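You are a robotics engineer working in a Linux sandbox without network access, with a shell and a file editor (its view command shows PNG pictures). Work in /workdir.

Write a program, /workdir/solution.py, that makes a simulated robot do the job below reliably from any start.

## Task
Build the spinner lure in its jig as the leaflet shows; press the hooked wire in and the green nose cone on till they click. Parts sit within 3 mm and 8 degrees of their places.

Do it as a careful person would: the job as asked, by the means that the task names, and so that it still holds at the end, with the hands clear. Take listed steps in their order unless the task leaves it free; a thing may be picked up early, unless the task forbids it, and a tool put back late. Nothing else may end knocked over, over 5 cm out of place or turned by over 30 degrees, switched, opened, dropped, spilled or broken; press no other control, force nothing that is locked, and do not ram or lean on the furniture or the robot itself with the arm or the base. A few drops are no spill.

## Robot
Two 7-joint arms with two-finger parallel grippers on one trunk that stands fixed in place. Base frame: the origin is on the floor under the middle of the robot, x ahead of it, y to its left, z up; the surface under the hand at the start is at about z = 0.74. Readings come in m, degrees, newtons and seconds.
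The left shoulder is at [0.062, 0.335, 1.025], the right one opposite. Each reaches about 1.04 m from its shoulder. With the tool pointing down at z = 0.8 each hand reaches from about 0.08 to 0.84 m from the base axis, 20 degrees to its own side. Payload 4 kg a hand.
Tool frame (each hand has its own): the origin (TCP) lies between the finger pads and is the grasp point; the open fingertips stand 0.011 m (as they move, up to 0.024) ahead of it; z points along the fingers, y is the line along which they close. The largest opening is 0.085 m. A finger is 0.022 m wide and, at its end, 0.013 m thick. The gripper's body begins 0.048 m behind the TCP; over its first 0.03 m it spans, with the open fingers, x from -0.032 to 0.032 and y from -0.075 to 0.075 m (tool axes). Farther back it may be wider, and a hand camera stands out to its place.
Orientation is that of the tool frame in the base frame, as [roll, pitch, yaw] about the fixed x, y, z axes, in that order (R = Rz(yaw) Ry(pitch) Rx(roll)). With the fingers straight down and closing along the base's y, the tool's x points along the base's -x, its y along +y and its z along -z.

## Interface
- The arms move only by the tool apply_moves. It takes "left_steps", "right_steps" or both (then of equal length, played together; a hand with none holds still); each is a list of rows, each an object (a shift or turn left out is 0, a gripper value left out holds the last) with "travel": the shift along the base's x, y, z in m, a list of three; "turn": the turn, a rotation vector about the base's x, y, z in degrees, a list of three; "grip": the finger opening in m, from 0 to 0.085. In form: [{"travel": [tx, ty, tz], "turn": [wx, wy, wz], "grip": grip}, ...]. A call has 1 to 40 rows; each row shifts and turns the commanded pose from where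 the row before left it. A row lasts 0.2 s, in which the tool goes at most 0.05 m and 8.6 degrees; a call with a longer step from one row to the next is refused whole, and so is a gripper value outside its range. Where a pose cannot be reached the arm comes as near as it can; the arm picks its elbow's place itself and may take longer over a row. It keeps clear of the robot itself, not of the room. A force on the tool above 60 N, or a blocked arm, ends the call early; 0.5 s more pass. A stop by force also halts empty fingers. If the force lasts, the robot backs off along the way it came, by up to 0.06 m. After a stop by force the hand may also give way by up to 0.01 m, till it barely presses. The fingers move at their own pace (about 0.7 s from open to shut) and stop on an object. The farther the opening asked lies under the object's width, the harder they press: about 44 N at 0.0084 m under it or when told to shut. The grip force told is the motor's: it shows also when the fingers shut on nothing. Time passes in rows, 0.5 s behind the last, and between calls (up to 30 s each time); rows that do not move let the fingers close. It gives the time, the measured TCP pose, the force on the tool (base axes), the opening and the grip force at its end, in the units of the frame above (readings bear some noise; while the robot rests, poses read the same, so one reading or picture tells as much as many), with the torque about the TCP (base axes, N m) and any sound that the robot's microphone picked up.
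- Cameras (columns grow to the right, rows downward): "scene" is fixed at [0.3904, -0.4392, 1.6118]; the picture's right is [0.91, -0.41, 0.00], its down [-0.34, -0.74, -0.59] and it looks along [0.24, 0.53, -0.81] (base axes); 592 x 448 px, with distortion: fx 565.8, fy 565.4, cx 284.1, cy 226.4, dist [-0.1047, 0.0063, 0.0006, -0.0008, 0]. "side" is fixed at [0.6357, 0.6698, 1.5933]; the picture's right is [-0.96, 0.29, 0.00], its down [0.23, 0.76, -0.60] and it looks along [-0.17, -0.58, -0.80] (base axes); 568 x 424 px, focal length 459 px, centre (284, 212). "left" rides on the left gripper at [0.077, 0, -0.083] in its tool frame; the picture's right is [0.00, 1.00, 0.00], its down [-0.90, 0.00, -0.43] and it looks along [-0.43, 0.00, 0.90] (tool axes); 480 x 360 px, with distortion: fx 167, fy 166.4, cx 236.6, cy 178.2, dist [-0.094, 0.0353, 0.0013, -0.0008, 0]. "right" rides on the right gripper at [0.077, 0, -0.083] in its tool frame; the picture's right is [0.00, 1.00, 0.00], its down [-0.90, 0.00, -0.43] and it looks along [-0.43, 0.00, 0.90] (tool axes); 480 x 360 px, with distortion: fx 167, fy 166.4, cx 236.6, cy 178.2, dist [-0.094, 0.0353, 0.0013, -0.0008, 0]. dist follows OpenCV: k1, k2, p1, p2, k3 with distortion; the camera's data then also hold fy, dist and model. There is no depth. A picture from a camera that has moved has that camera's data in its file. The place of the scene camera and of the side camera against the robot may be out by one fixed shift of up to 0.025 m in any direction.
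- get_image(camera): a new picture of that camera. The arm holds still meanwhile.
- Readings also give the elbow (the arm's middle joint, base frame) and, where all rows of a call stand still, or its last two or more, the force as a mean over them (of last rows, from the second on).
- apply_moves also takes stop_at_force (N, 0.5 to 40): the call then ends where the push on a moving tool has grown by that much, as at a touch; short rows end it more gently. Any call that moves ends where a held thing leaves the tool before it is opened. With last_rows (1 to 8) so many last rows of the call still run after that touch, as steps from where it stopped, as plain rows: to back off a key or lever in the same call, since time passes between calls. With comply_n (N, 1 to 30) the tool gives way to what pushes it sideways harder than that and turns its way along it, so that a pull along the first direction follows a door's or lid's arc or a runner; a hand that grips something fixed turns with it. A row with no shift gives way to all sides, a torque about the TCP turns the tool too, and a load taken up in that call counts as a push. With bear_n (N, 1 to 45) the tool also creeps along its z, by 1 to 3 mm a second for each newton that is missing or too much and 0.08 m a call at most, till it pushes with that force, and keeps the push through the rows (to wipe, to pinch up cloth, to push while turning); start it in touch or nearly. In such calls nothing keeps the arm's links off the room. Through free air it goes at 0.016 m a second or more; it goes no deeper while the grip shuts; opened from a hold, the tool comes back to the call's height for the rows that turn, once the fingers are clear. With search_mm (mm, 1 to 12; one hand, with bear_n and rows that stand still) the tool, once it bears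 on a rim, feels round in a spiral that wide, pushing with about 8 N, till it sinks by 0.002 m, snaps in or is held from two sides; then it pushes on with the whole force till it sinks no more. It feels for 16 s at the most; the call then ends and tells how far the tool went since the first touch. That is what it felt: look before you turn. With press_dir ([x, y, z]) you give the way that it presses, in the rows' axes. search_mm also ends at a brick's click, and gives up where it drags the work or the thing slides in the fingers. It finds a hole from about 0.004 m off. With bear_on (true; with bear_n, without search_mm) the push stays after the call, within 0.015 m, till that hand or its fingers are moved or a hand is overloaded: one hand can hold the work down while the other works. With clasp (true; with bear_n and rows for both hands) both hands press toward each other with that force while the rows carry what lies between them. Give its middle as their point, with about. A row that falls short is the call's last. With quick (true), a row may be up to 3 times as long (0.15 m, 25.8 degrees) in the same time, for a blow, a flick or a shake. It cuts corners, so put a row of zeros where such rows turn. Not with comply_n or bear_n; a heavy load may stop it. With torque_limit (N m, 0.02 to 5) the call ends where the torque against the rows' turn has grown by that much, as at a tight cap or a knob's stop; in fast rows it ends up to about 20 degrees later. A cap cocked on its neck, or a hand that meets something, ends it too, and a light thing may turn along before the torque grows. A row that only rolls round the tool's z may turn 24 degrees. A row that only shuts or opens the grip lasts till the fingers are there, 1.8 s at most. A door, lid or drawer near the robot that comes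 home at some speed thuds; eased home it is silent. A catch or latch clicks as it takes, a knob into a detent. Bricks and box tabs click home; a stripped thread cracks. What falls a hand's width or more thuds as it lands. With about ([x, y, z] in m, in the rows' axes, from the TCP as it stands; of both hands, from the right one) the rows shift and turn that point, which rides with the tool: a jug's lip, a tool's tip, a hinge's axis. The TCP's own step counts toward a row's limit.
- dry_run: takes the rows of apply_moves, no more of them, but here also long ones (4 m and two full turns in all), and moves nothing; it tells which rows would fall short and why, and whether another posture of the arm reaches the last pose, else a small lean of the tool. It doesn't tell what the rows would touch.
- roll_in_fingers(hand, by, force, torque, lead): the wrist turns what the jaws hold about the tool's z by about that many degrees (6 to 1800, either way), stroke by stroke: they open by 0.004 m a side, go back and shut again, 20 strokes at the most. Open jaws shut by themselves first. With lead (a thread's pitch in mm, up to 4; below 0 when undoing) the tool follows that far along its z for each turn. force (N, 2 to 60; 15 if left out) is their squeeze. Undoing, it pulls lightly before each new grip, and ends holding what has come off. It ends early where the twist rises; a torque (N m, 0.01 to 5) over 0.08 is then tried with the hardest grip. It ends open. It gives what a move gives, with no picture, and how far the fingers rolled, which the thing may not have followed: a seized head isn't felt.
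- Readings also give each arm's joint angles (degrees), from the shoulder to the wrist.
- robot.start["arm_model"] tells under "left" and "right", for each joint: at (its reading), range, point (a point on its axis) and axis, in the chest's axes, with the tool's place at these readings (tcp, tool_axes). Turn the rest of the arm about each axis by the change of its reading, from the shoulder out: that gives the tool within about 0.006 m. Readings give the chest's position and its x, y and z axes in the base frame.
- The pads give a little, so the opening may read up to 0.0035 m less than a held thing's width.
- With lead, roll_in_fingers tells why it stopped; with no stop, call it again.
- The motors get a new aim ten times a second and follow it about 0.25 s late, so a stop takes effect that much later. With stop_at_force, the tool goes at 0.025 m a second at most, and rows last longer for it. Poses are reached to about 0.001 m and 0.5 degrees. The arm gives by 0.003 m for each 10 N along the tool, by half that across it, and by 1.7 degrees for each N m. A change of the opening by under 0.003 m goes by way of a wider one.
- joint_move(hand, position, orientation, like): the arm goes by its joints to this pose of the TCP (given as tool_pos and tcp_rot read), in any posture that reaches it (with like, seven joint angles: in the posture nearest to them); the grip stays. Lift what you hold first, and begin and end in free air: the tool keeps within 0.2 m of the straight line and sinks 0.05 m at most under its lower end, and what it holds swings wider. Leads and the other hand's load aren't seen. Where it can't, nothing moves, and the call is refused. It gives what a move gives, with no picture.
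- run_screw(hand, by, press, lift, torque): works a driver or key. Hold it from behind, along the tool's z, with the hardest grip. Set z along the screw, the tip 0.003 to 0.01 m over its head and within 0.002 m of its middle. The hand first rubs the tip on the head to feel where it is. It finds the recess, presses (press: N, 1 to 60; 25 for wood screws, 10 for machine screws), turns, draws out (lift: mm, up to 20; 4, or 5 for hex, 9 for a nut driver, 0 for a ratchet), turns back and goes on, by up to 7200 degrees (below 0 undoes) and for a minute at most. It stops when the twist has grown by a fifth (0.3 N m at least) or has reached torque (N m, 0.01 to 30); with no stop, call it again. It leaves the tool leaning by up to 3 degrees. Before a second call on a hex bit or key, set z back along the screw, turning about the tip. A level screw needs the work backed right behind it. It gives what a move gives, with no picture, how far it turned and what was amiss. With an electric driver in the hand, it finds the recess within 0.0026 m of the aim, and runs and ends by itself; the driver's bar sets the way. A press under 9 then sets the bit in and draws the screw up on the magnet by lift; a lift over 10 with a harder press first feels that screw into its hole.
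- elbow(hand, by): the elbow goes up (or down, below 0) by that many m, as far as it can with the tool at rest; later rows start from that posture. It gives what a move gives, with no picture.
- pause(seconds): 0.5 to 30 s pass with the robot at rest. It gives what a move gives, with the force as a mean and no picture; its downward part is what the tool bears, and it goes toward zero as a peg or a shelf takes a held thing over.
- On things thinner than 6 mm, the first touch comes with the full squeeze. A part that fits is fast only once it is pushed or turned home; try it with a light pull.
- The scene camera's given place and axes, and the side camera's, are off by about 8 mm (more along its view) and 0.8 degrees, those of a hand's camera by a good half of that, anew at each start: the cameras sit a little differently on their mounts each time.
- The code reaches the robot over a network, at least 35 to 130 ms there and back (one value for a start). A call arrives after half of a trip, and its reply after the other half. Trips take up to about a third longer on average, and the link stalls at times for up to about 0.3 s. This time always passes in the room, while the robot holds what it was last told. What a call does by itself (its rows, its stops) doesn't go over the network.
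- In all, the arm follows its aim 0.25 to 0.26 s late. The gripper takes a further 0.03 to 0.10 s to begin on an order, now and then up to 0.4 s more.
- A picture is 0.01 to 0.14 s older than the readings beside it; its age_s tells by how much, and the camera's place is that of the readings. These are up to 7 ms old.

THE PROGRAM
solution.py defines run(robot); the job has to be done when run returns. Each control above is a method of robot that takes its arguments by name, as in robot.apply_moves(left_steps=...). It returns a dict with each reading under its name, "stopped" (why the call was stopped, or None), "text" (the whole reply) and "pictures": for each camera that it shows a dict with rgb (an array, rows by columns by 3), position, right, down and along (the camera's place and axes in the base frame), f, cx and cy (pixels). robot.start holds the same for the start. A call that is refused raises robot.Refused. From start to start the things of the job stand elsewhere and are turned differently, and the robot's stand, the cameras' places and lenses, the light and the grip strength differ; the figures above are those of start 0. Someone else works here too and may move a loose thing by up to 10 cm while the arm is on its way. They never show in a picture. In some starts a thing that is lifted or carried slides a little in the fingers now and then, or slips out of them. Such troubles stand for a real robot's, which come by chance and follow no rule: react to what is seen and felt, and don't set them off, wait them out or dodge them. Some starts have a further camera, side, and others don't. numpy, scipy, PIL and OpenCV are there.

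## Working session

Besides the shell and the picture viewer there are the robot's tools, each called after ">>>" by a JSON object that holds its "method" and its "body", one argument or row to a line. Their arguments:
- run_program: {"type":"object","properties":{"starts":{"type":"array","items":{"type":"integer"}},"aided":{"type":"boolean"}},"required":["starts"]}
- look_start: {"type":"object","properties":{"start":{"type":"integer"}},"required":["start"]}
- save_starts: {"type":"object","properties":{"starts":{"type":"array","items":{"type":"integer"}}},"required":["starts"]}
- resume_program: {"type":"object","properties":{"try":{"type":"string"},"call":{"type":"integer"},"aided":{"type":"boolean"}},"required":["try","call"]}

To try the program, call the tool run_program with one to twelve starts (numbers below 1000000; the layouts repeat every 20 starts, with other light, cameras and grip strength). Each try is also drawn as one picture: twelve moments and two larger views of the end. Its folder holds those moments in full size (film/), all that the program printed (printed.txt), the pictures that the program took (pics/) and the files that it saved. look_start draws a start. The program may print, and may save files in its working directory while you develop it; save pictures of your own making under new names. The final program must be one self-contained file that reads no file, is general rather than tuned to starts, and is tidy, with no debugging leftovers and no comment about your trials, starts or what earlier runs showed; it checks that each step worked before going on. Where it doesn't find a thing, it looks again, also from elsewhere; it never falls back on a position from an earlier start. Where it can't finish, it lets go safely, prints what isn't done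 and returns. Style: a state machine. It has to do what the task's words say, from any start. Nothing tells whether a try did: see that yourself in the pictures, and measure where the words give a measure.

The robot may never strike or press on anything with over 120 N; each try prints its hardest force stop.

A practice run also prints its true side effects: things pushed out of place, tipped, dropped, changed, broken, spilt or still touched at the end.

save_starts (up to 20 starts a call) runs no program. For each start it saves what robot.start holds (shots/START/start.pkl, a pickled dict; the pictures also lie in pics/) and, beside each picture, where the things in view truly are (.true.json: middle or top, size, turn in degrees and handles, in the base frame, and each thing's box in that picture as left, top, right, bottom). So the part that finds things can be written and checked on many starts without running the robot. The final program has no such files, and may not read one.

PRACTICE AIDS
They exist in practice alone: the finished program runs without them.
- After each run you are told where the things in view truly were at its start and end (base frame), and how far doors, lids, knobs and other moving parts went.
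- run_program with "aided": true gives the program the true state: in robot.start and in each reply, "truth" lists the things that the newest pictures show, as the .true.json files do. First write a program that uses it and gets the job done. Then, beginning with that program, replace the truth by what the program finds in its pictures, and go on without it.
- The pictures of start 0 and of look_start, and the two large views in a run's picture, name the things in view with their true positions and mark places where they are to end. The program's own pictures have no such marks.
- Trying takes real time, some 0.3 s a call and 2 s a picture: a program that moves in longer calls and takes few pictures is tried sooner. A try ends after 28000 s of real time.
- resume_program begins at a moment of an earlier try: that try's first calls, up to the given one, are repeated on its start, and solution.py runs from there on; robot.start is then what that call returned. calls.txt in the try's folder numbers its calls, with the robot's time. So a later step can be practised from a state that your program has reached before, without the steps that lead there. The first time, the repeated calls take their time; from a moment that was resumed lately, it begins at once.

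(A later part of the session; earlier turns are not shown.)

```bash
cd /workdir/dev; ls -la; wc -l *.py; cat m_job.py
```

```text
total 276
drwxr-xr-x  2 agent agent  4096 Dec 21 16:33 .
drwxr-xr-x 15 agent agent  4096 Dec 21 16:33 ..
-rw-r--r--  1 agent agent  3044 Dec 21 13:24 a_base.py
-rw-r--r--  1 agent agent 23389 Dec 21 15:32 b_motion.py
-rw-r--r--  1 agent agent    92 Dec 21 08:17 build.sh
-rw-r--r--  1 agent agent  9551 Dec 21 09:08 c_view.py
-rw-r--r--  1 agent agent 13775 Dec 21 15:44 d_fixed.py
-rw-r--r--  1 agent agent  1624 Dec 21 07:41 e1.py
-rw-r--r--  1 agent agent  1501 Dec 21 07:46 e2.py
-rw-r--r--  1 agent agent  1099 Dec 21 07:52 e3.py
-rw-r--r--  1 agent agent  1133 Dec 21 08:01 e4.py
-rw-r--r--  1 agent agent  4278 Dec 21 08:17 e5.py
-rw-r--r--  1 agent agent  3255 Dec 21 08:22 e6.py
-rw-r--r--  1 agent agent   967 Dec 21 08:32 e7.py
-rw-r--r--  1 agent agent   944 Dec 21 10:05 e8.py
-rw-r--r--  1 agent agent  1357 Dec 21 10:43 e9.py
-rw-r--r--  1 agent agent 11005 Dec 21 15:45 e_wire.py
-rw-r--r--  1 agent agent  7488 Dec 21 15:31 f_parts.py
-rw-r--r--  1 agent agent  5548 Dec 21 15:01 g_propeller.py
-rw-r--r--  1 agent agent   400 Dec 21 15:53 judge.py
-rw-r--r--  1 agent agent  4956 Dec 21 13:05 k_grasp.py
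-rw-r--r--  1 agent agent 14602 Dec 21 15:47 l_things.py
-rw-r--r--  1 agent agent 31190 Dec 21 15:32 m_job.py
-rw-r--r--  1 agent agent   922 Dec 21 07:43 mont.py
-rw-r--r--  1 agent agent   338 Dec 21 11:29 odd.sh
-rw-r--r--  1 agent agent  5127 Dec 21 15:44 off.py
-rw-r--r--  1 agent agent   275 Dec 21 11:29 sub.py
-rw-r--r--  1 agent agent   961 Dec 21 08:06 t1.py.txt
-rw-r--r--  1 agent agent  2785 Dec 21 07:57 t_cal.py.txt
-rw-r--r--  1 agent agent   445 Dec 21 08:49 t_prop.txt
-rw-r--r--  1 agent agent   527 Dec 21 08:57 t_round.txt
-rw-r--r--  1 agent agent   650 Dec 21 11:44 t_time.txt
-rw-r--r--  1 agent agent   512 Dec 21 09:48 t_w.txt
-rw-r--r--  1 agent agent  1218 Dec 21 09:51 t_w2.txt
-rw-r--r--  1 agent agent   429 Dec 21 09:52 t_w3.txt
-rw-r--r--  1 agent agent  6871 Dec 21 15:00 xdev.py
-rw-r--r--  1 agent agent   897 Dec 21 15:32 xinj.py
-rw-r--r--  1 agent agent  7387 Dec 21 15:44 xjob.py
-rw-r--r--  1 agent agent  3932 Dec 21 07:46 xlib.py
-rw-r--r--  1 agent agent   366 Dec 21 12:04 xtest.py
   122 a_base.py
   475 b_motion.py
   200 c_view.py
   269 d_fixed.py
    28 e1.py
    30 e2.py
    19 e3.py
    24 e4.py
    66 e5.py
    47 e6.py
    19 e7.py
    16 e8.py
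    17 e9.py
   209 e_wire.py
   138 f_parts.py
   105 g_propeller.py
     4 judge.py
   104 k_grasp.py
   269 l_things.py
   662 m_job.py
    14 mont.py
    83 off.py
     4 sub.py
   111 xdev.py
    21 xinj.py
   106 xjob.py
    72 xlib.py
    10 xtest.py
  3244 total
# -------------------------------------------------------------------- the job

TABLE_Z = 0.74
WIRE_IN_JIG = Pose([0, BEND, 0.024], frame(UP, -EY))
HOVER, OPEN_FOR_WIRE = 0.015, 0.04
MOST_SETBACKS = 24


def seat_of(part):
    """A part's place on the finished lure, in the wire's frame."""
    below = PARTS[:PARTS.index(part)]
    return Pose([0, 0, COLLAR_HALF + 0.001 + 2 * sum(other.half for other in below) + part.half])


def about(heading, spread=25):
    return [heading, heading - spread, heading + spread]


class Builder:
    """The job as a state machine: each state is a method that returns the next, or None at the end."""

    def __init__(self, robot):
        self.room = Room(TABLE_Z)
        self.arms = self.left, self.right = Arm(robot, "left", self.room), Arm(robot, "right", self.room)
        self.left.other, self.right.other = self.right, self.left
        self.todo, self.places = [WIRE, *PARTS], {}
        self.tried, self.laid, self.doubts, self.setbacks = [], [], [], 0
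        self.board = self.jig = self.leaflets = self.wire = self.ground = self.blades = None
        self.views = {}

    @property
    def thing(self):
        return self.todo[0]

    @property
    def clicked(self):
        """Whether a click has been heard since the work on the next thing began."""
        return any("snap" in arm.sounds for arm in self.arms)

    def run(self):
        state = self.find_workplace
        while state is not None:
            try:
                state = state()
            except Exception as trouble:
                print(f"Setback: {trouble}.")
                state = None if state in (self.give_up, self.finish) else self.again(self.recover)

    def again(self, state):
        """A state that repeats some work, as long as there have not been too many such."""
        self.setbacks += 1
        return state if self.setbacks <= MOST_SETBACKS else self.give_up

    # -- states that find things

    def find_workplace(self):
        """Look over the table from high up for the leaflets, the jig and the parts board."""
        self.room.put("low things", Pose([0.7, 0, TABLE_Z]), [1.1, 2.4, 0.14])
        self.room.put("tall things", Pose([0.9, 0, TABLE_Z]), [0.6, 2.4, 0.56])
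        self.views = {arm: [arm.look()] for arm in self.arms}
        for x, y, z in ((0.45, 0.3, 1.12), (0.38, 0.2, 1.05), (0.42, 0.45, 1.15)):
            for arm, side in zip(self.arms, (1, -1)):
                arm.go(Pose([x, side * y, z], leaning(-90 * side, 25)))
                self.views[arm].append(arm.look())
            views = self.views[self.left] + self.views[self.right]
            self.note_leaflets(find_leaflets(views, TABLE_Z))
            jig = find_jig(views, TABLE_Z)
            self.board = jig and find_board(views, jig, TABLE_Z)
            if self.board and self.leaflets:
                break
        else:
            raise Trouble("the board, the jig or the leaflet is not to be seen")
        del self.room.boxes["low things"]
        self.room.put("parts", Pose([0.55, 0, TABLE_Z]), [0.8, 2.4, 0.08])
        self.room.put("tall things", Pose([jig.p[0] + 0.52, jig.p[1] - 0.85, TABLE_Z]), [0.6, 1.0, 0.56])
        self.note_jig(jig)
        return self.calibrate_hands

    def calibrate_hands(self):
        """Find from the board's edges how each hand's camera sits."""
        middle = self.board.p
        self.park(self.left)
        for offset, heading, slants in ((-0.13, 135, (0, 12)), (-0.1, 85, (32, 22)), (-0.15, 45, (8, 0))):
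            self.views[self.right] += self.right.look_at(middle + offset * EY, (0.23, 0.27), about(heading, 15), slants, (10,))
        self.park(self.right)
        scan = self.scan()
        self.views[self.left] += scan
        for arm in (self.right, self.left):
            board, misfit = calibrate(arm, self.views[arm], self.board)
            if misfit > 0.6:
                raise Trouble(f"the {arm.side} camera does not show the board's edges plainly")
        views = self.views[self.left] + self.views[self.right]
        self.note_leaflets([fit_leaflet(views, leaflet) for leaflet in self.leaflets])
        self.refit_jig(views)
        self.note_board(board, scan)
        return self.locate

    def locate(self):
        """Look closely at the next thing where it was last seen."""
        if self.thing not in self.places:
            return self.search
        guess, board = self.places[self.thing], self.board
        views = self.thing.inspect(self.left, guess, self.ground)
        if len(views) < 2:
            self.park(self.left)
            views += self.thing.inspect(self.right, guess, self.ground)
            self.park(self.right)
        if not views:
            return self.search
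        if min(board_sides(views, board), default=1) < 0.3:
            self.survey()
            if norm(self.board.p - board.p) > 0.008:
                return self.again(self.locate)
        pose, plain = self.thing.fit(views, guess, self.ground)
        if plain < (0.7 if self.doubts_at(guess) else 1):
            self.doubts.append(guess.p)
            return self.search
        self.places[self.thing] = pose
        if self.near_wire(0.008):
            return self.again(self.check)
        return self.pick if plain >= 1 or self.laid else self.set_aside

    def search(self):
        """Look for the next thing round its last place, then all over the table."""
        thing, last = self.thing, self.places.pop(self.thing, None)
        if last is not None and self.doubts_at(last) < 2:
            self.note_places([view for heading in (-90, -20, 50) for view in self.left.look_at(
                [*last.p[:2], TABLE_Z], (0.24, 0.28, 0.33), about(heading), (15, 5, 25), (15,))], [thing])
        if thing not in self.places:
            views = self.survey()
            if thing not in self.places or self.doubts_at(self.places[thing]) > 1:
                self.note_places(views + self.scan_wider(), [thing])
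        if thing not in self.places:
            self.setbacks += 6
            raise Trouble(f"the {thing.name} is not to be seen")
        return self.again(self.locate)

    # -- states that take things

    def pick(self):
        """Take the next thing with the left hand, in a way that serves for fitting it."""
        thing, pose = self.thing, self.places[self.thing]
        plan = self.handing_plan if thing is WIRE else self.threading_plan
        grasp = reachable(self.left, self.fresh(thing.grasps(self.room, pose, self.neighbours())),
                          5.5 + 1.5 * len(self.tried), lambda grasp: plan(self.held_by(grasp), grasp.q)[0])
        if grasp is None:
            return self.set_aside
        self.take(self.left, grasp)
        return self.hand_over if thing is WIRE else self.thread

    def set_aside(self):
        """Carry a thing that lies awkwardly to a free place on the board, and stand it up there."""
        grasps = self.fresh(self.thing.carrying_grasps(self.room, self.places[self.thing], self.neighbours()))
        for grasp in grasps:
            grasp.cost += layings(self.thing, self.held_by(grasp), grasp.narrowest)[0][0]
        for limit, arm in itertools.product((14, 40), self.arms):
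            self.park(arm.other)
            grasp = reachable(arm, grasps, limit)
            if grasp is not None:
                self.take(arm, grasp)
                self.lay_down(arm)
                self.park(self.right)
                return self.again(self.locate)
        self.setbacks += 6
        raise Trouble(f"the fingers have no way to the {self.thing.name}")

    def hand_over(self):
        """The right hand takes the wire by its tip, along its shaft."""
        left, right = self.arms
        _, offer, left_q, hold, right_q = self.handing_plan(left.held, left.q)
        if offer is None:
            raise Trouble("the hands cannot meet")
        left.go(left.tool_for(offer), left_q)
        right.grip(OPEN_FOR_WIRE)
        right.go((offer @ hold).moved(0.05 * offer.z), right_q)
        views = [left.look(), right.look()]
        right.shift(0.03 * frame(offer.z, UP)[:, 0])
        wire = self.refit_load(left, views + [right.look()])
        goal = wire @ hold
        right.settle(goal.moved(0.04 * wire.z))
        try:
            if not right.creep(right.aim.moved(-0.04 * wire.z), 0.004):
                raise Trouble("the right hand met something on its way to the wire")
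            right.settle(goal)
            right.take(WIRE, wire, 2 * WIRE_RADIUS, 2 * WIRE_RADIUS)
        except Trouble:
            right.release(OPEN_FOR_WIRE)
            right.shift(0.05 * wire.z)
            raise
        left.release(left.gap + 0.024)
        left.shift(-0.06 * left.pose.z)
        self.park(left, 0.0)
        return self.insert

    # -- states that build

    def insert(self):
        """Stand the wire in the jig's slot and press it in till it clicks."""
        right, depth = self.right, -WIRE_FOOT - WIRE_IN_JIG.p[2]
        for attempt in range(4):
            hover = (self.jig @ WIRE_IN_JIG).moved((depth + HOVER) * UP)
            if attempt == 0:
                right.go(right.tool_for(hover.moved(0.012 * UP)))
            right.settle(right.tool_for(hover))
            views = self.watch_slot(hover)
            self.refit_load(right, [right.look(), *views])
            if not self.refit_jig(views):
                continue
            seated = self.jig @ WIRE_IN_JIG
            right.settle(right.tool_for(seated.moved((depth + 0.003) * UP)))
            if not right.shift(-0.012 * UP, 0.001, stop_at_force=4):
                right.shift((seated.p[2] + 0.004 - right.load.p[2]) * UP, 0.002, stop_at_force=7)
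            right.check_hold()
            if right.load.p[2] < seated.p[2] + 0.008 and self.press(right, 16):
                right.release(0.02)
                right.shift(0.06 * UP)
                self.note_wire(seated)
                return self.next_thing
            right.shift((hover.p[2] - right.load.p[2]) * UP, 0.005)
        raise Trouble("the wire does not click into the jig")

    def check_wire(self):
        """See whether the wire, which has left the hand over the jig, stands in the slot."""
        views = self.watch_slot(self.wire)
        self.refit_jig(views)
        seated = self.jig @ WIRE_IN_JIG
        wire, score = fit_wire(views, seated, 0.003, (3, 3, 3), hook=False)
        if score < 0.2:
            self.forget_wire()
            return self.search
        self.note_wire(seated if self.clicked else wire)
        return self.next_thing if self.clicked else self.tamp

    def thread(self):
        """Bring the part over the wire's tip, and feel it onto the wire."""
        part, left = self.thing, self.left
        _, turned, q = self.threading_plan(left.held, left.q)
        if turned is None:
            raise Trouble(f"the {part.name} cannot be brought over the wire")

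        def over_tip(height):
            return left.tool_for(self.wire @ Pose((WIRE_TIP + height + part.half) * UP, turned))

        left.carry(over_tip(2 * HOVER), q)
        for _ in range(3):
            left.settle(over_tip(HOVER))
            left.check_hold()
            views = self.watch(heading_of(left.pose.z) + 180) + [left.look()]
            if not self.refit_wire(views, seat_of(part).p[2] - part.half):
                self.park(self.right)
                return self.again(self.thread)
            if angle(self.refit_load(left, views).z, UP) > 15:
                left.rise()
                return self.again(self.thread)
            left.settle(over_tip(0.0025), 0.3 * MM)
            left.feel_down()
            left.check_hold()
            *aside, height = self.wire.into(left.load.p)
            if norm(aside) < 0.0035 and height - part.half < WIRE_TIP - 0.0035:
                return self.press_cone if part is CONE else self.slide_down
            left.shift((over_tip(HOVER).p[2] - left.pose.p[2]) * UP, 0.005)
        raise Trouble(f"the {part.name} does not go onto the wire")

    def slide_down(self):
        """Lower the threaded part along the wire, and let it go."""
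        left, seat = self.left, self.wire @ seat_of(self.thing)
        if left.load.p[2] > seat.p[2] + 0.005:
            left.creep(left.aim.moved((seat.p[2] + 0.0015 - left.load.p[2]) * UP), 0.004, (4, 5, 7))
        self.let_go_at_wire()
        return self.check

    def press_cone(self):
< truncated lines 344-425 >
...ight.thing is WIRE and not right.has_hold() and norm((right.load.p - self.jig.p)[:2]) < 0.025:
            self.note_wire(self.jig @ WIRE_IN_JIG)
        self.free_hands()
        if self.ground is None:
            return self.find_workplace
        for arm in self.arms:
            self.park(arm)
        if not self.todo:
            return self.finish
        if self.thing is WIRE and self.wire:
            return self.check_wire
        return self.check if self.near_wire(0.03) else self.locate

    def give_up(self):
        print("Not done: " + ", ".join(f"fitting the {thing.name}" for thing in self.todo) + ".")
        self.free_hands()

    def finish(self):
        print("The lure is built.")
        self.park(self.left)

    # -- what is known of the room

    def note_board(self, board, views):
        self.board, self.ground = board, Ground(board, self.jig, TABLE_Z, self.doubts)
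        self.room.put("board", board.moved(-BOARD_SIZE[2] / 2 * UP), BOARD_SIZE + 0.001)
        self.room.put("holder", find_holder(views, board), HOLDER_SIZE + 0.002)
        self.note_places(views, self.todo)

    def note_leaflets(self, leaflets):
        self.leaflets = leaflets
        body = Pose(LEAFLET_LEAN @ (LEAFLET_SIZE * [0.5, 0, 0.5]), LEAFLET_LEAN)
        self.room.put_screens([leaflet @ body for leaflet in leaflets], LEAFLET_SIZE + 0.012)

    def note_jig(self, jig):
        self.jig = jig
        self.room.put("plate", jig.moved((PLATE_SIZE[2] / 2 - JIG_HEIGHT) * UP), PLATE_SIZE - 0.001)
        self.room.put("block", jig.moved(-JIG_HEIGHT / 2 * UP), [0.03, 0.06, JIG_HEIGHT])

    def note_wire(self, wire):
        self.wire = wire
        self.note_jig(wire @ WIRE_IN_JIG.inv())
        cone = 0.017 * (self.thing is CONE and self.clicked)
        self.room.put("hook", wire @ Pose([0.008, 0, 0.005]), [0.044, 0.028, 0.06])
        self.room.put("shaft", wire.moved((0.075 + cone / 2) * UP), [0.02, 0.02, 0.08 + cone])
        if PROPELLER not in self.todo[1:]:
            self.room.put("blades", wire @ seat_of(PROPELLER), [0.06, 0.028, 0.022])

    def forget_wire(self):
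        self.wire = None
        del self.room.boxes["hook"], self.room.boxes["shaft"]

    def note_places(self, views, things):
        for thing in things:
            pose = thing.find(views, self.ground) if views else None
            if pose is not None:
                self.places[thing] = pose

    def neighbours(self):
        """Balls that cover the other loose things."""
        return np.vstack([np.zeros((0, 4))] + [balls_at(pose, thing.balls) for thing, pose in self.places.items()
                                               if thing is not self.thing])

    def seen_jig(self, views):
        """The jig's pose in new pictures, or None."""
        if not views:
            return None
        jig, seen = fit_jig(views, self.jig, 0.005)
        return jig if seen > 0.8 else find_jig(views, TABLE_Z)

    def refit_jig(self, views):
        """Measure the jig's place anew. Tells whether it was about where it had been."""
        before, jig = self.jig, self.seen_jig(views)
        if jig is None:
            raise Trouble("the jig is not to be seen")
        self.note_jig(jig)
        return norm(jig.p - before.p) < 0.012

    def refit_wire(self, views, bare):
        """Measure the place of the standing wire, which is bare above a height. Tells whether it has about stayed."""
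        before, jig = self.wire, self.seen_jig(views)
        wire, seen = fit_shaft(views, jig @ WIRE_IN_JIG if jig else before, bare + 0.002)
        if jig is None and seen < 0.5:
            raise Trouble("the wire in the jig is not to be seen")
        self.note_wire(wire)
        return norm(wire.p - before.p) < 0.012

    def refit_load(self, arm, views):
        """Measure anew how a hand holds its thing, where the pictures show it, and give the thing's pose."""
        arm.check_hold()
        arm.hold(arm.thing.fit_held(views, arm.load, arm.pose) or arm.load)
        return arm.load

    def seated(self, part, views):
        """The part's pose if the pictures show it in its place on the wire, else None."""
        seat = self.wire @ seat_of(part)
        pose = part.fit_seated(views, seat)
        return pose if pose and norm((pose.p - seat.p) * [1, 1, 0.5]) < 0.004 else None

    def near_wire(self, within):
        """Whether the next part was last seen on the standing wire, or near it."""
        pose = self.places.get(self.thing)
        return bool(self.wire and pose and pose.p[2] > self.wire.p[2] and norm((pose.p - self.wire.p)[:2]) < within)

    def doubts_at(self, pose):
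        """How often a close look has failed to show the next thing at a place."""
        return sum(norm((pose.p - doubt)[:2]) < 0.008 for doubt in self.doubts)

    def skew(self, pose):
        """By how many degrees a part on the wire is turned out of line with the slot."""
        return (heading_of(pose.x) - heading_of(self.wire.x) + 90) % 180 - 90

    # -- looking

    def scan(self):
        """Pictures of the board and of the table round it."""
        stops = ((0.13, -90, 17), (0, -90, 17), (-0.15, -90, 17), (-0.08, -25, 25), (0.08, 10, 0))
        return [view for offset, heading, slant in stops for view in self.left.look_at(
            self.board.p + offset * EY, (0.26, 0.3), about(heading, 12), (slant, slant / 2), (15,))] or [self.left.look()]

    def survey(self):
        """Find the board and the loose things anew, and give the pictures."""
        views = self.scan()
        self.note_board(fit_board(views, find_board(views, self.jig, TABLE_Z) or self.board), views)
        return views

    def scan_wider(self):
        """Pictures of the table round the jig and far from the board, by both hands."""
        views = []
        for arm, middle, shifts in ((self.left, self.board.p, itertools.product((-0.17, 0.2), (-0.12, 0.15))),
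                                    (self.left, self.jig.p, ((0.12, 0.05), (-0.12, 0.05))),
                                    (self.right, self.jig.p, ((0.13, -0.03), (0, -0.15), (-0.13, -0.06)))):
            self.park(arm.other)
            for shift in shifts:
                views += arm.look_at([*(middle[:2] + shift), TABLE_Z], (0.26, 0.3), ALL_ROUND, (10, 25), (15,))
        self.park(self.right)
        return views

    def watch_slot(self, wire):
        """Up to two pictures by the left hand of the jig and of a wire that is upright in or over its slot."""
        points = np.vstack([wire.out([[BEND, 0, -0.05], [0, 0, 0.04]]), self.jig.p])
        return [view for side in (1, -1) for view in self.left.look_at(
            points, (0.16, 0.19), heading_of(wire.x) + side * np.array([40, 52, 28, 64]), (55, 45, 35))]

    def watch(self, heading):
        """Up to two pictures of the wire's tip by the right hand, from either side of a heading."""
        points = self.wire.out([[0, 0, WIRE_TIP], [0, 0, WIRE_TIP + 0.045], [0, 0, -0.04]])
        views = []
        for turns in ([38, 26, 50, 14, 0, -20, -40, -60, 70], [-76, -64, -52, -40, 64, 52, 40]):
            views += self.right.look_at(points, (0.17, 0.2), heading + np.array(turns), (60, 50, 40), (12, 22))
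            heading = heading_of(views[0].camera.z) if views else heading + 38
        return views

    # -- plans

    def fresh(self, grasps):
        """The grasps, with a higher cost for those like one that was tried."""
        for grasp, tried in itertools.product(grasps, self.tried):
            grasp.cost += 2 * (norm(grasp.pose.p - tried.p) < 0.012 and norm(turn_between(grasp.pose.R, tried.R)) < 25)
        return grasps

    def held_by(self, grasp):
        """How the hand would hold the next thing."""
        return self.thing.gripped(grasp.pose.inv() @ self.places[self.thing], grasp.narrowest)

    def handing_plan(self, held, near):
        """How to hand over a wire that is held like this: cost, wire pose, left posture, right hold and posture."""
        best = (np.inf, None, None, None, None)
        for heading, slant in itertools.product(about(-90), (45, 35, 55)):
            offer = Pose(self.jig.p + [0, 0.09, 0.085], frame(bearing(heading, slant), UP) @ frame(UP, -held.R[2]).T)
            left, right = self.left.imagined(self.left.q, 0.012), self.right.imagined(self.right.q, OPEN_FOR_WIRE)
            left.q, cost = left.posture(offer @ held.inv(), near=near)
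            if left.q is None or cost > best[0]:
                continue
            right.other = left
            for way in (1, -1):
                hold = Pose([0, 0, WIRE_TIP - 0.008], frame(-UP, way * EX))
                q, more = right.posture((offer @ hold).moved(0.05 * offer.z), 0.005)
                near = None if q is None else right.kin.refined(q, offer @ hold)
                if near is not None and right.clearance(near, reaching=True) > -0.008 and cost + more < best[0]:
                    best = (cost + more, offer, left.q, hold, q)
        return best

    def threading_plan(self, held, near):
        """How to thread a part that is held like this: cost, the part's axes on the wire, and the posture."""
        part, best = self.thing, (np.inf, None, None)
        lean = heading_of(self.wire.x) + heading_of(held.R[2])
        for yaw in (0, 180) if part.keyed else [heading - lean for heading in about(-90)]:
            turned = turn(UP, yaw)
            tool = self.wire @ Pose([0, 0, WIRE_TIP + 2 * HOVER + part.half], turned) @ held.inv()
            q, cost = self.left.posture(tool, 0.004, near, part.width)
            cost += (angle(level(lean + yaw), -EY) / 40) ** 2
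            if cost < best[0]:
                best = (cost, turned, q)
        return best

    # -- moves

    def park(self, arm, beyond=0.25):
        """Take a hand out of the other's way, to its own side of the workplace."""
        side, y = (1, self.board.p[1]) if arm is self.left else (-1, self.jig.p[1])
        for x, z in ((0.38, 1.0), (0.33, 1.08), (0.45, 1.12)):
            pose = Pose([x, y + side * beyond, z], leaning(-70 * side, 20))
            if norm(arm.pose.p - pose.p) < 0.01:
                return
            q, _ = arm.posture(pose, 0.02, arm.q)
            if q is not None:
                return arm.go(pose, q)

    def approach(self, arm, grasp):
        """Bring the opened hand over a grasp."""
        self.tried.append(grasp.pose)
        arm.grip(grasp.opening)
        arm.go(grasp.above, grasp.q)

    def take(self, arm, grasp):
        """Come down on the next thing, shut the fingers on it and lift it."""
        thing, pose = self.thing, self.places[self.thing]
        self.approach(arm, grasp)
        seen = thing.fit_held([arm.look()], pose)
        if (seen is None or norm((seen.p - pose.p) * [1, 1, 0.4]) > 0.005) and not self.doubts_at(pose):
            self.doubts.append(pose.p)
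            raise Trouble(f"the {thing.name} no longer lies where it was seen")
        if arm.creep(grasp.pose.moved(0.008 * UP), 0.005):
            arm.settle(grasp.pose.moved(0.008 * UP))
            if not arm.creep(arm.aim.moved(-0.008 * UP), 0.002) or arm.force[2] > 1.8:
                arm.shift(0.0007 * UP)
        if norm(arm.pose.p - grasp.pose.p) > 0.003:
            raise Trouble(f"the fingers met something over the {thing.name}")
        arm.take(thing, pose, grasp.narrowest, grasp.width)
        arm.shift(0.06 * UP)
        arm.check_hold()

    def press(self, arm, most):
        """Press down in small steps till there is a click, and take the push off again. Tells whether there was."""
        for _ in range(24):
            if self.clicked or arm.force[2] > most:
                break
            arm.shift(-0.001 * UP)
        arm.shift((arm.pose.p[2] - arm.aim.p[2]) * UP)
        return self.clicked

    def let_go_at_wire(self):
        """Open the left hand and draw it back from the wire."""
        arm = self.left
        back = -level(heading_of(arm.pose.z))
        self.places[arm.thing] = arm.load
        arm.release(arm.gap + 0.016)
        arm.shift(0.03 * back + 0.012 * UP, 0.01)
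        arm.shift(0.035 * back + 0.03 * UP)

    def free_hands(self):
        for arm in self.arms:
            if arm.thing is not None:
                self.places[arm.thing] = arm.load
            if arm.thing is not None and not arm.has_hold():
                arm.release(arm.width + 0.012)
            arm.rise()
        for arm in self.arms:
            if arm.thing is not None:
                self.lay_down(arm)

    def free_spots(self, others):
        """Spots on the board and on the table beside the jig, each with a cost. What has not served costs more."""
        obstacles = np.vstack([others[:, :3], self.room.boxes["holder"][0].p])
        on_board = self.board.out(level_grid((-0.06, -0.11), (0.061, 0.071), 0, 0.03).reshape(-1, 3))
        on_table = level_grid(self.jig.p[:2] - [0, 0.15], self.jig.p[:2] + 0.16, TABLE_Z, 0.03).reshape(-1, 3)
        on_table = on_table[np.min(self.room.distances(on_table, ["parts"])[1:], 0) > 0.05]
        found = []
        for spots, cost in ((on_board, 0), (on_table, 10 * norm(on_table - self.board.p) + 1.5)):
            costs = cost + 100 * np.maximum(0.07 - norm(spots[:, None] - obstacles).min(1), 0)
            for laid in self.laid:
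                costs += 3 * (norm(spots - laid) < 0.035) + 3 * (np.abs(spots[:, 2] - laid[2]) < MM)
            found += [(costs[i], spots[i]) for i in np.argsort(costs, kind="stable")[:18:3]]
        return found

    def lay_down(self, arm):
        """Put the held thing on a free spot, as near as may be to how it should lie."""
        thing, others, lift = arm.thing, self.neighbours(), 0.045 * UP
        self.park(arm.other)

        def gets_down(q, pose):
            q = arm.kin.refined(q, pose.moved(-lift))
            return q is not None and arm.imagined(q, arm.gap).clearance(q, reaching=True) > 0.002

        for _ in range(3):
            options, spots = [], {}
            for (cost, tool), (more, spot), heading in itertools.product(layings(thing, arm.held, arm.gap)[:3],
                                                                         self.free_spots(others), ALL_ROUND):
                low = Pose(spot, turn(UP, heading)) @ tool
                if hand_room(low, [arm.gap + LET_GO], others) > 0.003:
                    options.append((3 * cost + more, low.moved(lift)))
                    spots[options[-1][1]] = spot
            above = arm.go_cheapest(options, 0.002, gets_down)
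            if above is None:
                raise Trouble(f"there is no way to lay the {thing.name} down")
            self.laid.append(spots[above])
            if arm.creep(above.moved(0.008 * UP - lift), 0.005):
                arm.shift(-0.0085 * UP, 0.001, stop_at_force=2.5)
                break
            arm.rise()
        self.places[thing] = arm.load
        arm.release(arm.gap + LET_GO)
        arm.shift(-0.015 * arm.pose.z, 0.005)
        arm.rise()


def run(robot):
    Builder(robot).run()
```

```bash
cd /workdir/dev; sed -n 245,345p m_job.py; cat l_things.py
```

```text
        for _ in range(3):
            left.settle(over_tip(HOVER))
            left.check_hold()
            views = self.watch(heading_of(left.pose.z) + 180) + [left.look()]
            if not self.refit_wire(views, seat_of(part).p[2] - part.half):
                self.park(self.right)
                return self.again(self.thread)
            if angle(self.refit_load(left, views).z, UP) > 15:
                left.rise()
                return self.again(self.thread)
            left.settle(over_tip(0.0025), 0.3 * MM)
            left.feel_down()
            left.check_hold()
            *aside, height = self.wire.into(left.load.p)
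            if norm(aside) < 0.0035 and height - part.half < WIRE_TIP - 0.0035:
                return self.press_cone if part is CONE else self.slide_down
            left.shift((over_tip(HOVER).p[2] - left.pose.p[2]) * UP, 0.005)
        raise Trouble(f"the {part.name} does not go onto the wire")

    def slide_down(self):
        """Lower the threaded part along the wire, and let it go."""
        left, seat = self.left, self.wire @ seat_of(self.thing)
        if left.load.p[2] > seat.p[2] + 0.005:
            left.creep(left.aim.moved((seat.p[2] + 0.0015 - left.load.p[2]) * UP), 0.004, (4, 5, 7))
        self.let_go_at_wire()
        return self.check

    def press_cone(self):
        """Turn the cone's eye into line with the slot, and press the cone onto the wire's tip till it clicks."""
        left = self.left
        cone = fit_eye([left.look()], left.load.moved((self.wire.p - left.load.p) * [0.5, 0.5, 0]), CONE.half)
        if abs(self.skew(cone)) > 5.5:
            left.line(Pose(cone.p, turn(UP, -self.skew(cone))) @ left.aim.moved(-cone.p))
        self.press(left, 18)
        self.let_go_at_wire()
        return self.check

    def tamp(self):
        """Press with shut fingers on the top of the wire or the cone, which has yet to click."""
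        left, height = self.left, WIRE_TIP if self.thing is WIRE else seat_of(CONE).p[2] + CONE.half + 0.006
        left.rise()
        left.grip(0)
        left.go(Pose(self.wire.out(height * UP) + (tip_reach(0) + 0.04) * UP, leaning(heading_of(self.wire.x), 0)))
        left.settle(left.aim.moved(-0.025 * UP))
        left.shift(-0.014 * UP, 0.001, stop_at_force=4)
        self.press(left, 25)
        left.shift(0.05 * UP)
        if not self.clicked:
            raise Trouble(f"the {self.thing.name} does not click")
        return self.check_wire if self.thing is WIRE else self.check

    def check(self):
        """See that the part sits in its place on the wire."""
        part = self.thing
        pose = self.seated(part, [self.right.look(), self.left.look()])
        if pose is None:
            self.park(self.left, 0.0)
            views = self.watch(90) + [self.left.look()]
            self.refit_wire(views, seat_of(part).p[2] + part.half)
            pose = self.seated(part, views)
        if pose is None:
            self.park(self.right)
            return self.locate
        self.places[part] = pose
        if part is CONE and not self.clicked:
            return self.tamp
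        return self.check_blades if part.keyed else self.next_thing

    def check_blades(self):
        """See from above that the propeller, which spins freely on the wire, lies along the slot."""
        self.note_wire(self.wire)
        self.left.rise()
        views = self.left.look_at((self.wire @ seat_of(PROPELLER)).p, (0.16, 0.19), ALL_ROUND, (14, 24), (22, 10))
        self.blades = self.seated(PROPELLER, views + [self.right.look()])
        if self.blades is None:
            raise Trouble("the propeller is not to be seen on the wire")
        in_line = abs(self.skew(self.blades)) < 4 + min(self.setbacks / 4, 2.5)
        return self.next_thing if in_line else self.again(self.straighten)

    def straighten(self):
        """Close the fingers loosely round one of the propeller's blades, which turns it toward the slot's line."""
        left, skew = self.left, self.skew(self.blades)
        heading = heading_of(self.blades.x) - np.clip(skew + 1.5 * np.sign(skew), -30, 30)
        grasp = reachable(left, PROPELLER.guiding_grasps(Pose((self.wire @ seat_of(PROPELLER)).p, turn(UP, heading))), 12)
        if grasp is None:
            raise Trouble("the fingers have no way to the propeller's blades")
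        self.approach(left, grasp)
        if left.creep(grasp.pose, 0.005):
            left.settle(grasp.pose)
            left.grip(grasp.width)
            left.grip(grasp.opening)
        left.line(grasp.above, 0.015)
        return self.check_blades

    def next_thing(self):
        print(f"The {self.thing.name} is in place.")
        self.places.pop(self.todo.pop(0), None)
        self.tried, self.laid, self.setbacks = [], [], 0
        self.left.sounds = self.right.sounds = ""
        self.doubts.clear()
        self.left.rise()
# ------------------------------------------------------------ the lure's things
# Each can be found in pictures, fitted near a guess (lying or held), and grasped.


class Wire:
    name, balls = "hooked wire", WIRE_BALLS

    def find(self, views, ground):
        return next((pose for pose, score in find_wire(views, ground) if score > 0.22), None)

    def inspect(self, arm, guess, ground):
        """Close pictures of the thing where it lies."""
        points = guess.out([[0.005, 0, 0.02], [0, 0, WIRE_TIP], [BEND, 0, WIRE_FOOT], [2 * BEND, 0, 0]])
        crosswise = [heading_of(guess.z) + side + off for off in (0, -25, 25, -45, 45) for side in (90, -90)]
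        return (arm.look_at(points, (0.17, 0.2), crosswise, (-38, -26), (15, 28))
                + arm.look_at(points, (0.16, 0.2), ALL_ROUND, (5, 15)))

    def fit(self, views, guess, ground):
        """The pose where it lies near a guess, and how plain that is in the pictures: from 1 up it is sure."""
        first = fit_wire(views, guess, 0.003, (4, 2, 8), ground=ground)
        pose, score = max(first, fit_wire(views, first[0], 0.003, (2, 2, 8), ground=ground), key=lambda result: result[1])
        return pose, score / 0.28

    def fit_held(self, views, guess, tool=None):
        """The pose near a close guess. The pads of a tool that holds the wire keep it in their plane."""
        if tool is None:
            pose, score = fit_wire(views, guess, 0.003, (2, 2, 4))
        else:
            pads, endwise = np.abs(tool.y @ guess.R), abs(tool.z @ guess.z) > 0.7
            pose, score = fit_wire(views, guess, 0.003 - 0.0022 * pads, (*(0.6 + 4 * pads[:2]), 15 if endwise else 0.1),
                                   endwise, guess.into(tool.out(0.012 * UP))[2])
        return pose if score > 0.1 else None

    def gripped(self, held, gap):
        """The pose in the tool frame that the fingers bring the thing to as they shut to a gap."""
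        return Pose(held.p * [1, 0, 1], swing(held.z, held.z * [1, 0, 1]) @ held.R)

    def unrest(self, axes):
        """The cost of laying the thing down with these axes."""
        return np.arcsin(np.abs(axes[2])) @ [2, 0, 7]

    def grasps(self, room, pose, others, heights=(0.005, 0, 0.022, -0.022, 0.03, 0.04, 0.05, 0.06)):
        """Grasps from above on the collar or the shaft, which leave its tip free."""
        hook = balls_at(pose, WIRE_BALLS[WIRE_BALLS[:, 0] > 0.004] - [0, 0, 0, 0.002])
        return [grasp for along in heights for way in (1, -1)
                for grasp in pinch(room, np.vstack([others, hook]), pose.out([0, 0, along]), frame(-UP, way * pose.z),
                                   2 * (COLLAR_RADIUS if abs(along) < 0.015 else WIRE_RADIUS), pad_spots(0.008),
                                   25 * abs(along))]

    def carrying_grasps(self, room, pose, others):
        return self.grasps(room, pose, others) + self.grasps(room, pose, others, (0.07, 0.08, 0.09, 0.1))


class Part:
    """A part that is threaded on: rings (height, radius) of its shape and its grip height in mm, and its colour."""

    reversible, keyed, bored_through, slipperiness = False, False, True, 8

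    def __init__(self, name, rings, grip, tint=None, hues=None):
        self.name, self.tint, self.hues = name, tint, hues
        heights, self.radii = np.array(rings).T * MM
        self.half = heights[-1] / 2
        self.levels, self.grip = heights - self.half, grip * MM - self.half
        self.width = 2 * self.radii.max()
        self.reach = np.hypot(self.levels, self.radii).max()
        self.balls = np.array([[*level(a)[:2] * (r - 0.004), np.clip(z, 0.003 - self.half, self.half - 0.003), 0.004]
                               for z in np.linspace(-self.half, self.half, 5) for a in range(0, 360, 36)
                               for r in [np.interp(z * 0.85, self.levels, self.radii)]])

    def tinted(self, rgb):
        """Above 0 where the picture has this part's colour."""
        return rgb @ np.array(self.tint, np.float32)

    def coloured(self, rgb):
        smooth = blur(rgb, 0.6)
        hue = (cv2.cvtColor(smooth, cv2.COLOR_RGB2HSV)[..., 0] + 60) % 360 - 60
        return (self.tinted(smooth) > 1.5) & (hue > self.hues[0]) & (hue < self.hues[1])

    def patches(self, rgb):
        mask = cv2.morphologyEx(self.coloured(rgb).astype(np.uint8), cv2.MORPH_CLOSE, np.ones((3, 3)))
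        return ndimage.label(ndimage.binary_fill_holes(mask))[0]

    def extent(self, slopes):
        """How far the part reaches along directions whose parts along its bore are given."""
        slopes = np.asarray(slopes)[..., None]
        return (self.levels * slopes + self.radii * np.sqrt(np.clip(1 - slopes ** 2, 0, 1))).max(-1)

    def find(self, views, ground):
        rivals = [part for part in PARTS if part.tint == self.tint == YELLOWISH and part is not self]
        return next((pose for pose, share in find_round(views, self, ground)
                     if share > 0.5 and all(fit_round(views, rival, pose, 0.01)[1] < share for rival in rivals)), None)

    def inspect(self, arm, guess, ground):
        views = arm.look_at(guess.p, (0.14, 0.16, 0.19), ALL_ROUND, (-40, -28), (12, 25))
        views += arm.look_at(guess.p, (0.14, 0.16, 0.19), ALL_ROUND, (0, 12), (32, 20, 5))
        pose, plain = self.fit(views, guess, ground) if views else (guess, 0)
        if plain > 0.7 and angle(pose.z, UP) > 12:
            ways = (0, 180) if abs(pose.z[2]) < 0.4 else (180 * (pose.z[2] < 0),)
            headings = [heading_of(pose.z) + way + off for off in (0, -30, 30, -60, 60) for way in ways]
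            views += arm.look_at(pose.p, (0.14, 0.17), headings, (-42, -28), (12, 25))
        return views

    def fit(self, views, guess, ground):
        pose, share = fit_round(views, self, guess, 0.004)
        return self.resting(pose, ground), share / 0.6

    def resting(self, pose, ground):
        """The pose, set right onto the table or the board where it about stands on one."""
        foot = pose.p[2] - self.half
        error = foot - ground.under(foot)
        return pose.moved(-error * UP) if abs(error) < 0.003 and abs(pose.z[2]) > 0.999 else pose

    def fit_held(self, views, guess, tool=None):
        def unlikely(axes):
            """Between the pads of a tool, a part rolls about the line along which they close."""
            lean = angle(axes, guess.z) / 10
            if tool is None or len(views) < 2:
                return 12 * (lean / len(views)) ** 2
            return 0.8 * np.log1p(lean ** 2) + ((axes - guess.z) @ tool.y / 0.13) ** 2

        pose, share = fit_round(views, self, guess, np.array([0.003, 0.003, 0.001 * len(views)]), unlikely)
        return pose if share > 0.5 else None

    def fit_seated(self, views, seat):
        return self.fit_held(views, seat)

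    def gripped(self, held, gap):
        flip = turn(EX, 180 * (self.reversible and held.z[2] > 0))
        return Pose(held.p - held.out([0, 0, self.grip]) * EY, held.R @ flip)

    def unrest(self, axes):
        lean = angle(axes[:, 2] * (np.sign(axes[2, 2]) if self.reversible else 1), UP)
        return 6 * min(lean / np.degrees(np.arctan2(self.radii[0], self.half)), 1.6) ** 2

    def holds(self, pose):
        """Headings in the part's frame from which the fingers may come, with the width and a cost for each."""
        return [(heading_of(pose.R[2]) + heading, self.width, 0) for heading in range(0, 360, 15)]

    def grasps(self, room, pose, others, tilts=((38, 0), (50, 1), (62, 2))):
        """Grasps from which the part can be threaded: the fingers lean against its bore and end above its foot."""
        grasps = []
        for end in [pose, pose @ Pose([0, 0, 0], turn(EX, 180))][:1 + self.reversible]:
            for (heading, width, cost), (tilt, more) in itertools.product(self.holds(end), tilts):
                axes = end.R @ leaning(heading, tilt)
                if axes[2, 2] < -0.4 and abs(axes[2, 1]) < 0.4:
                    deepest = min((self.grip + self.half - 0.0012) / bearing(0, tilt).sum(), 0.008)
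                    grasps += pinch(room, others, end.out([0, 0, self.grip]), axes, width, pad_spots(deepest, True),
                                    cost + more + 6 * abs(axes[2, 1]))
        return grasps

    def rough_grasps(self, room, pose, others):
        """Grasps that do to carry the part to a better place."""
        grasps, balls = [], balls_at(pose, self.balls)
        for heading in range(0, 360, 10):
            closing = level(heading + 90)
            spread, slope = (balls[:, :3] - pose.p) @ closing, abs(closing @ pose.z)
            low, high = (spread - balls[:, 3]).min(), (spread + balls[:, 3]).max()
            for tilt in (0, 10, -10, 17, -17, 30, -30, 45, -45, 55, 63):
                grasps += pinch(room, others, pose.p + (low + high) / 2 * closing, leaning(heading, tilt), high - low,
                                ANY_SPOTS, 1 + self.slipperiness * min(slope, 1.3 - slope))
        for grasp in grasps:
            grasp.narrowest = min(grasp.width, self.width, 2 * self.half)
        return grasps

    def carrying_grasps(self, room, pose, others):
        """Grasps from which the part can be stood up, and rough ones."""
        tilts = [(tilt, 0) for tilt in (0, 20, 45, 62, 70, 76, 82, 90, 110)]
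        return self.grasps(room, pose, others, tilts) + self.rough_grasps(room, pose, others)


class Bead(Part):
    reversible, slipperiness = True, 2

    def __init__(self, name, diameter, height, tint, hues):
        rings = [(z + height / 2, np.sqrt(diameter ** 2 / 4 - z * z)) for z in np.linspace(-height / 2, height / 2, 11)]
        super().__init__(name, rings, height / 2, tint, hues)


class Cone(Part):
    keyed, bored_through = True, False

    def __init__(self):
        super().__init__("nose cone", [(0, 7.2), (11, 7.3), (15, 6.3), (18, 4.9), (21, 3.0)], 7, GREENISH, (80, 170))
        self.balls = np.vstack([self.balls, [0, 0, self.half + 0.003, 0.003]])

    def fit(self, views, guess, ground):
        pose, plain = super().fit(views, guess, ground)
        return fit_eye(views, pose, self.half), plain

    def fit_held(self, views, guess, tool=None):
        pose = super().fit_held(views, guess, tool)
        seen = pose and fit_eye(views, pose, self.half)
        return Pose(pose.p, frame(pose.z, pose.x + seen.x)) if pose and angle(pose.x, seen.x) < 6 else seen


class Propeller(Part):
    reversible, keyed = True, True

    def __init__(self):
        super().__init__("propeller", [(0, HUB_RADIUS / MM), (2 * HUB_HALF / MM, HUB_RADIUS / MM)], HUB_HALF / MM)
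        self.balls = np.vstack([self.balls, np.column_stack([BLADE_POINTS, np.full(len(BLADE_POINTS), 0.001)])])

    def find(self, views, ground):
        return next((pose for pose, score in find_propeller(views, ground) if score > 0.25), None)

    def fit(self, views, guess, ground):
        starts = [guess @ Pose([0, 0, 0], turn(EX, roll)) for roll in (0, -25, 25, -55, 55, 90)]
        pose, score = max((fit_propeller(views, start) for start in starts), key=lambda result: result[1])
        if score < 0.33:
            found = find_propeller(views, ground.round(guess.p, 0.045))
            pose, score = max([(pose, score), *found], key=lambda result: result[1])
        if angle(pose.z, UP) < 11:
            pose = Pose(pose.p, swing(pose.z, UP) @ pose.R)
        return self.resting(pose, ground), score / 0.33

    def fit_held(self, views, guess, tool=None):
        pose, score = fit_propeller(views, guess, np.array([0.002, 0.001, 0.0007]), 3, 3)
        bore = guess.z if min(angle(pose.z, guess.z), angle(pose.z, -guess.z)) < 18 else pose.z
        above = [view for view in views if angle(view.camera.p - pose.p, bore) < 35 and view.sees(pose.p[None], 0)[0]]
        blades = fit_propeller(above, pose, 0.0007, 2, 2)[0].x if 0 < len(above) < len(views) else pose.x
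        return Pose(pose.p, frame(bore, blades)) if score > 0.2 else None

    def fit_seated(self, views, seat):
        """On the wire it may have spun to any heading."""
        pose, _ = max((fit_propeller(views, seat @ Pose([0, 0, 0], turn(UP, heading)), 0.001, 3, 1)
                       for heading in range(-90, 90, 15)), key=lambda result: result[1])
        return self.fit_held(views, Pose(seat.p, frame(seat.z, pose.x)))

    def gripped(self, held, gap):
        if gap > HUB_RADIUS:
            return super().gripped(held, gap) if abs(held.p[0]) < 0.013 else held
        side = -np.sign(held.p @ held.x)
        middle, face = held.out([side * BLADE_MIDDLE, 0, 0]), held.R @ turn(EX, side * BLADE_PITCH) @ UP
        return Pose(middle * [1, 0, 1], swing(face, np.sign(face[1]) * EY)) @ Pose(held.p - middle, held.R)

    def holds(self, pose):
        return [(0, self.width, 0), (180, self.width, 0), (90, 2 * BLADE_TIP, 5), (270, 2 * BLADE_TIP, 5)]

    def rough_grasps(self, room, pose, others):
        """Grasps across a blade, the steeper the better. The fingers may turn it till it lies flat between them."""
        grasps = []
        for side, way, out, lean in itertools.product((-1, 1), (0, 180), (0, 0.007), (0, -14, 14)):
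            chord, axes = pose.R @ turn(EX, side * BLADE_PITCH) @ EY, leaning(heading_of(pose.x) + way, 0) @ turn(EX, lean)
            point, flat = pose.out([side * (BLADE_MIDDLE + out), 0, 0]) + 0.002 * chord[2] * chord, abs(chord @ axes[:, 1])
            grasps += pinch(room, others, point, axes, 0.001 + (0.016 - 0.004 * abs(chord[2])) * flat,
                            pad_spots(0.0045), 2 * flat + 80 * out + abs(lean) / 14)
        for grasp in grasps:
            grasp.narrowest = 0.0008
        return grasps

    def guiding_grasps(self, pose):
        """Loose grasps that bring a blade of the threaded propeller to where this pose has it."""
        return [Grasp(Pose(pose.p - 0.026 * level(inward) - 0.007 * UP - tip_reach(0.015) * axes[:, 2], axes), 0.052, 0.015, cost)
                for inward in heading_of(pose.x) + np.array([0, 180]) for way, tilt, cost in ((0, 15, 0), (180, -15, 0), (0, 28, 1))
                for axes in [leaning(inward + way, tilt)]]


REDDISH, YELLOWISH, GREENISH = (0.8, -1.25, 0), (0.2, 0.27, -1), (-0.85, 1, -0.4)
WIRE, PROPELLER, CONE = Wire(), Propeller(), Cone()
PARTS = [
    Part("orange skirt", [(0, 13.2), (3, 13.2), (10, 11.8), (18, 9.6), (26, 7.2)], 7, REDDISH, (12, 31)),
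    Part("brass body", [(0, 7.6), (4, 8.9), (9, 9.4), (15, 9.1), (22, 7.9), (28, 6.0)], 11, YELLOWISH, (29, 65)),
    Bead("red bead", 18, 15, REDDISH, (-25, 12)),
    PROPELLER,
    Bead("yellow bead", 16, 13, YELLOWISH, (33, 65)),
    CONE,
]
```

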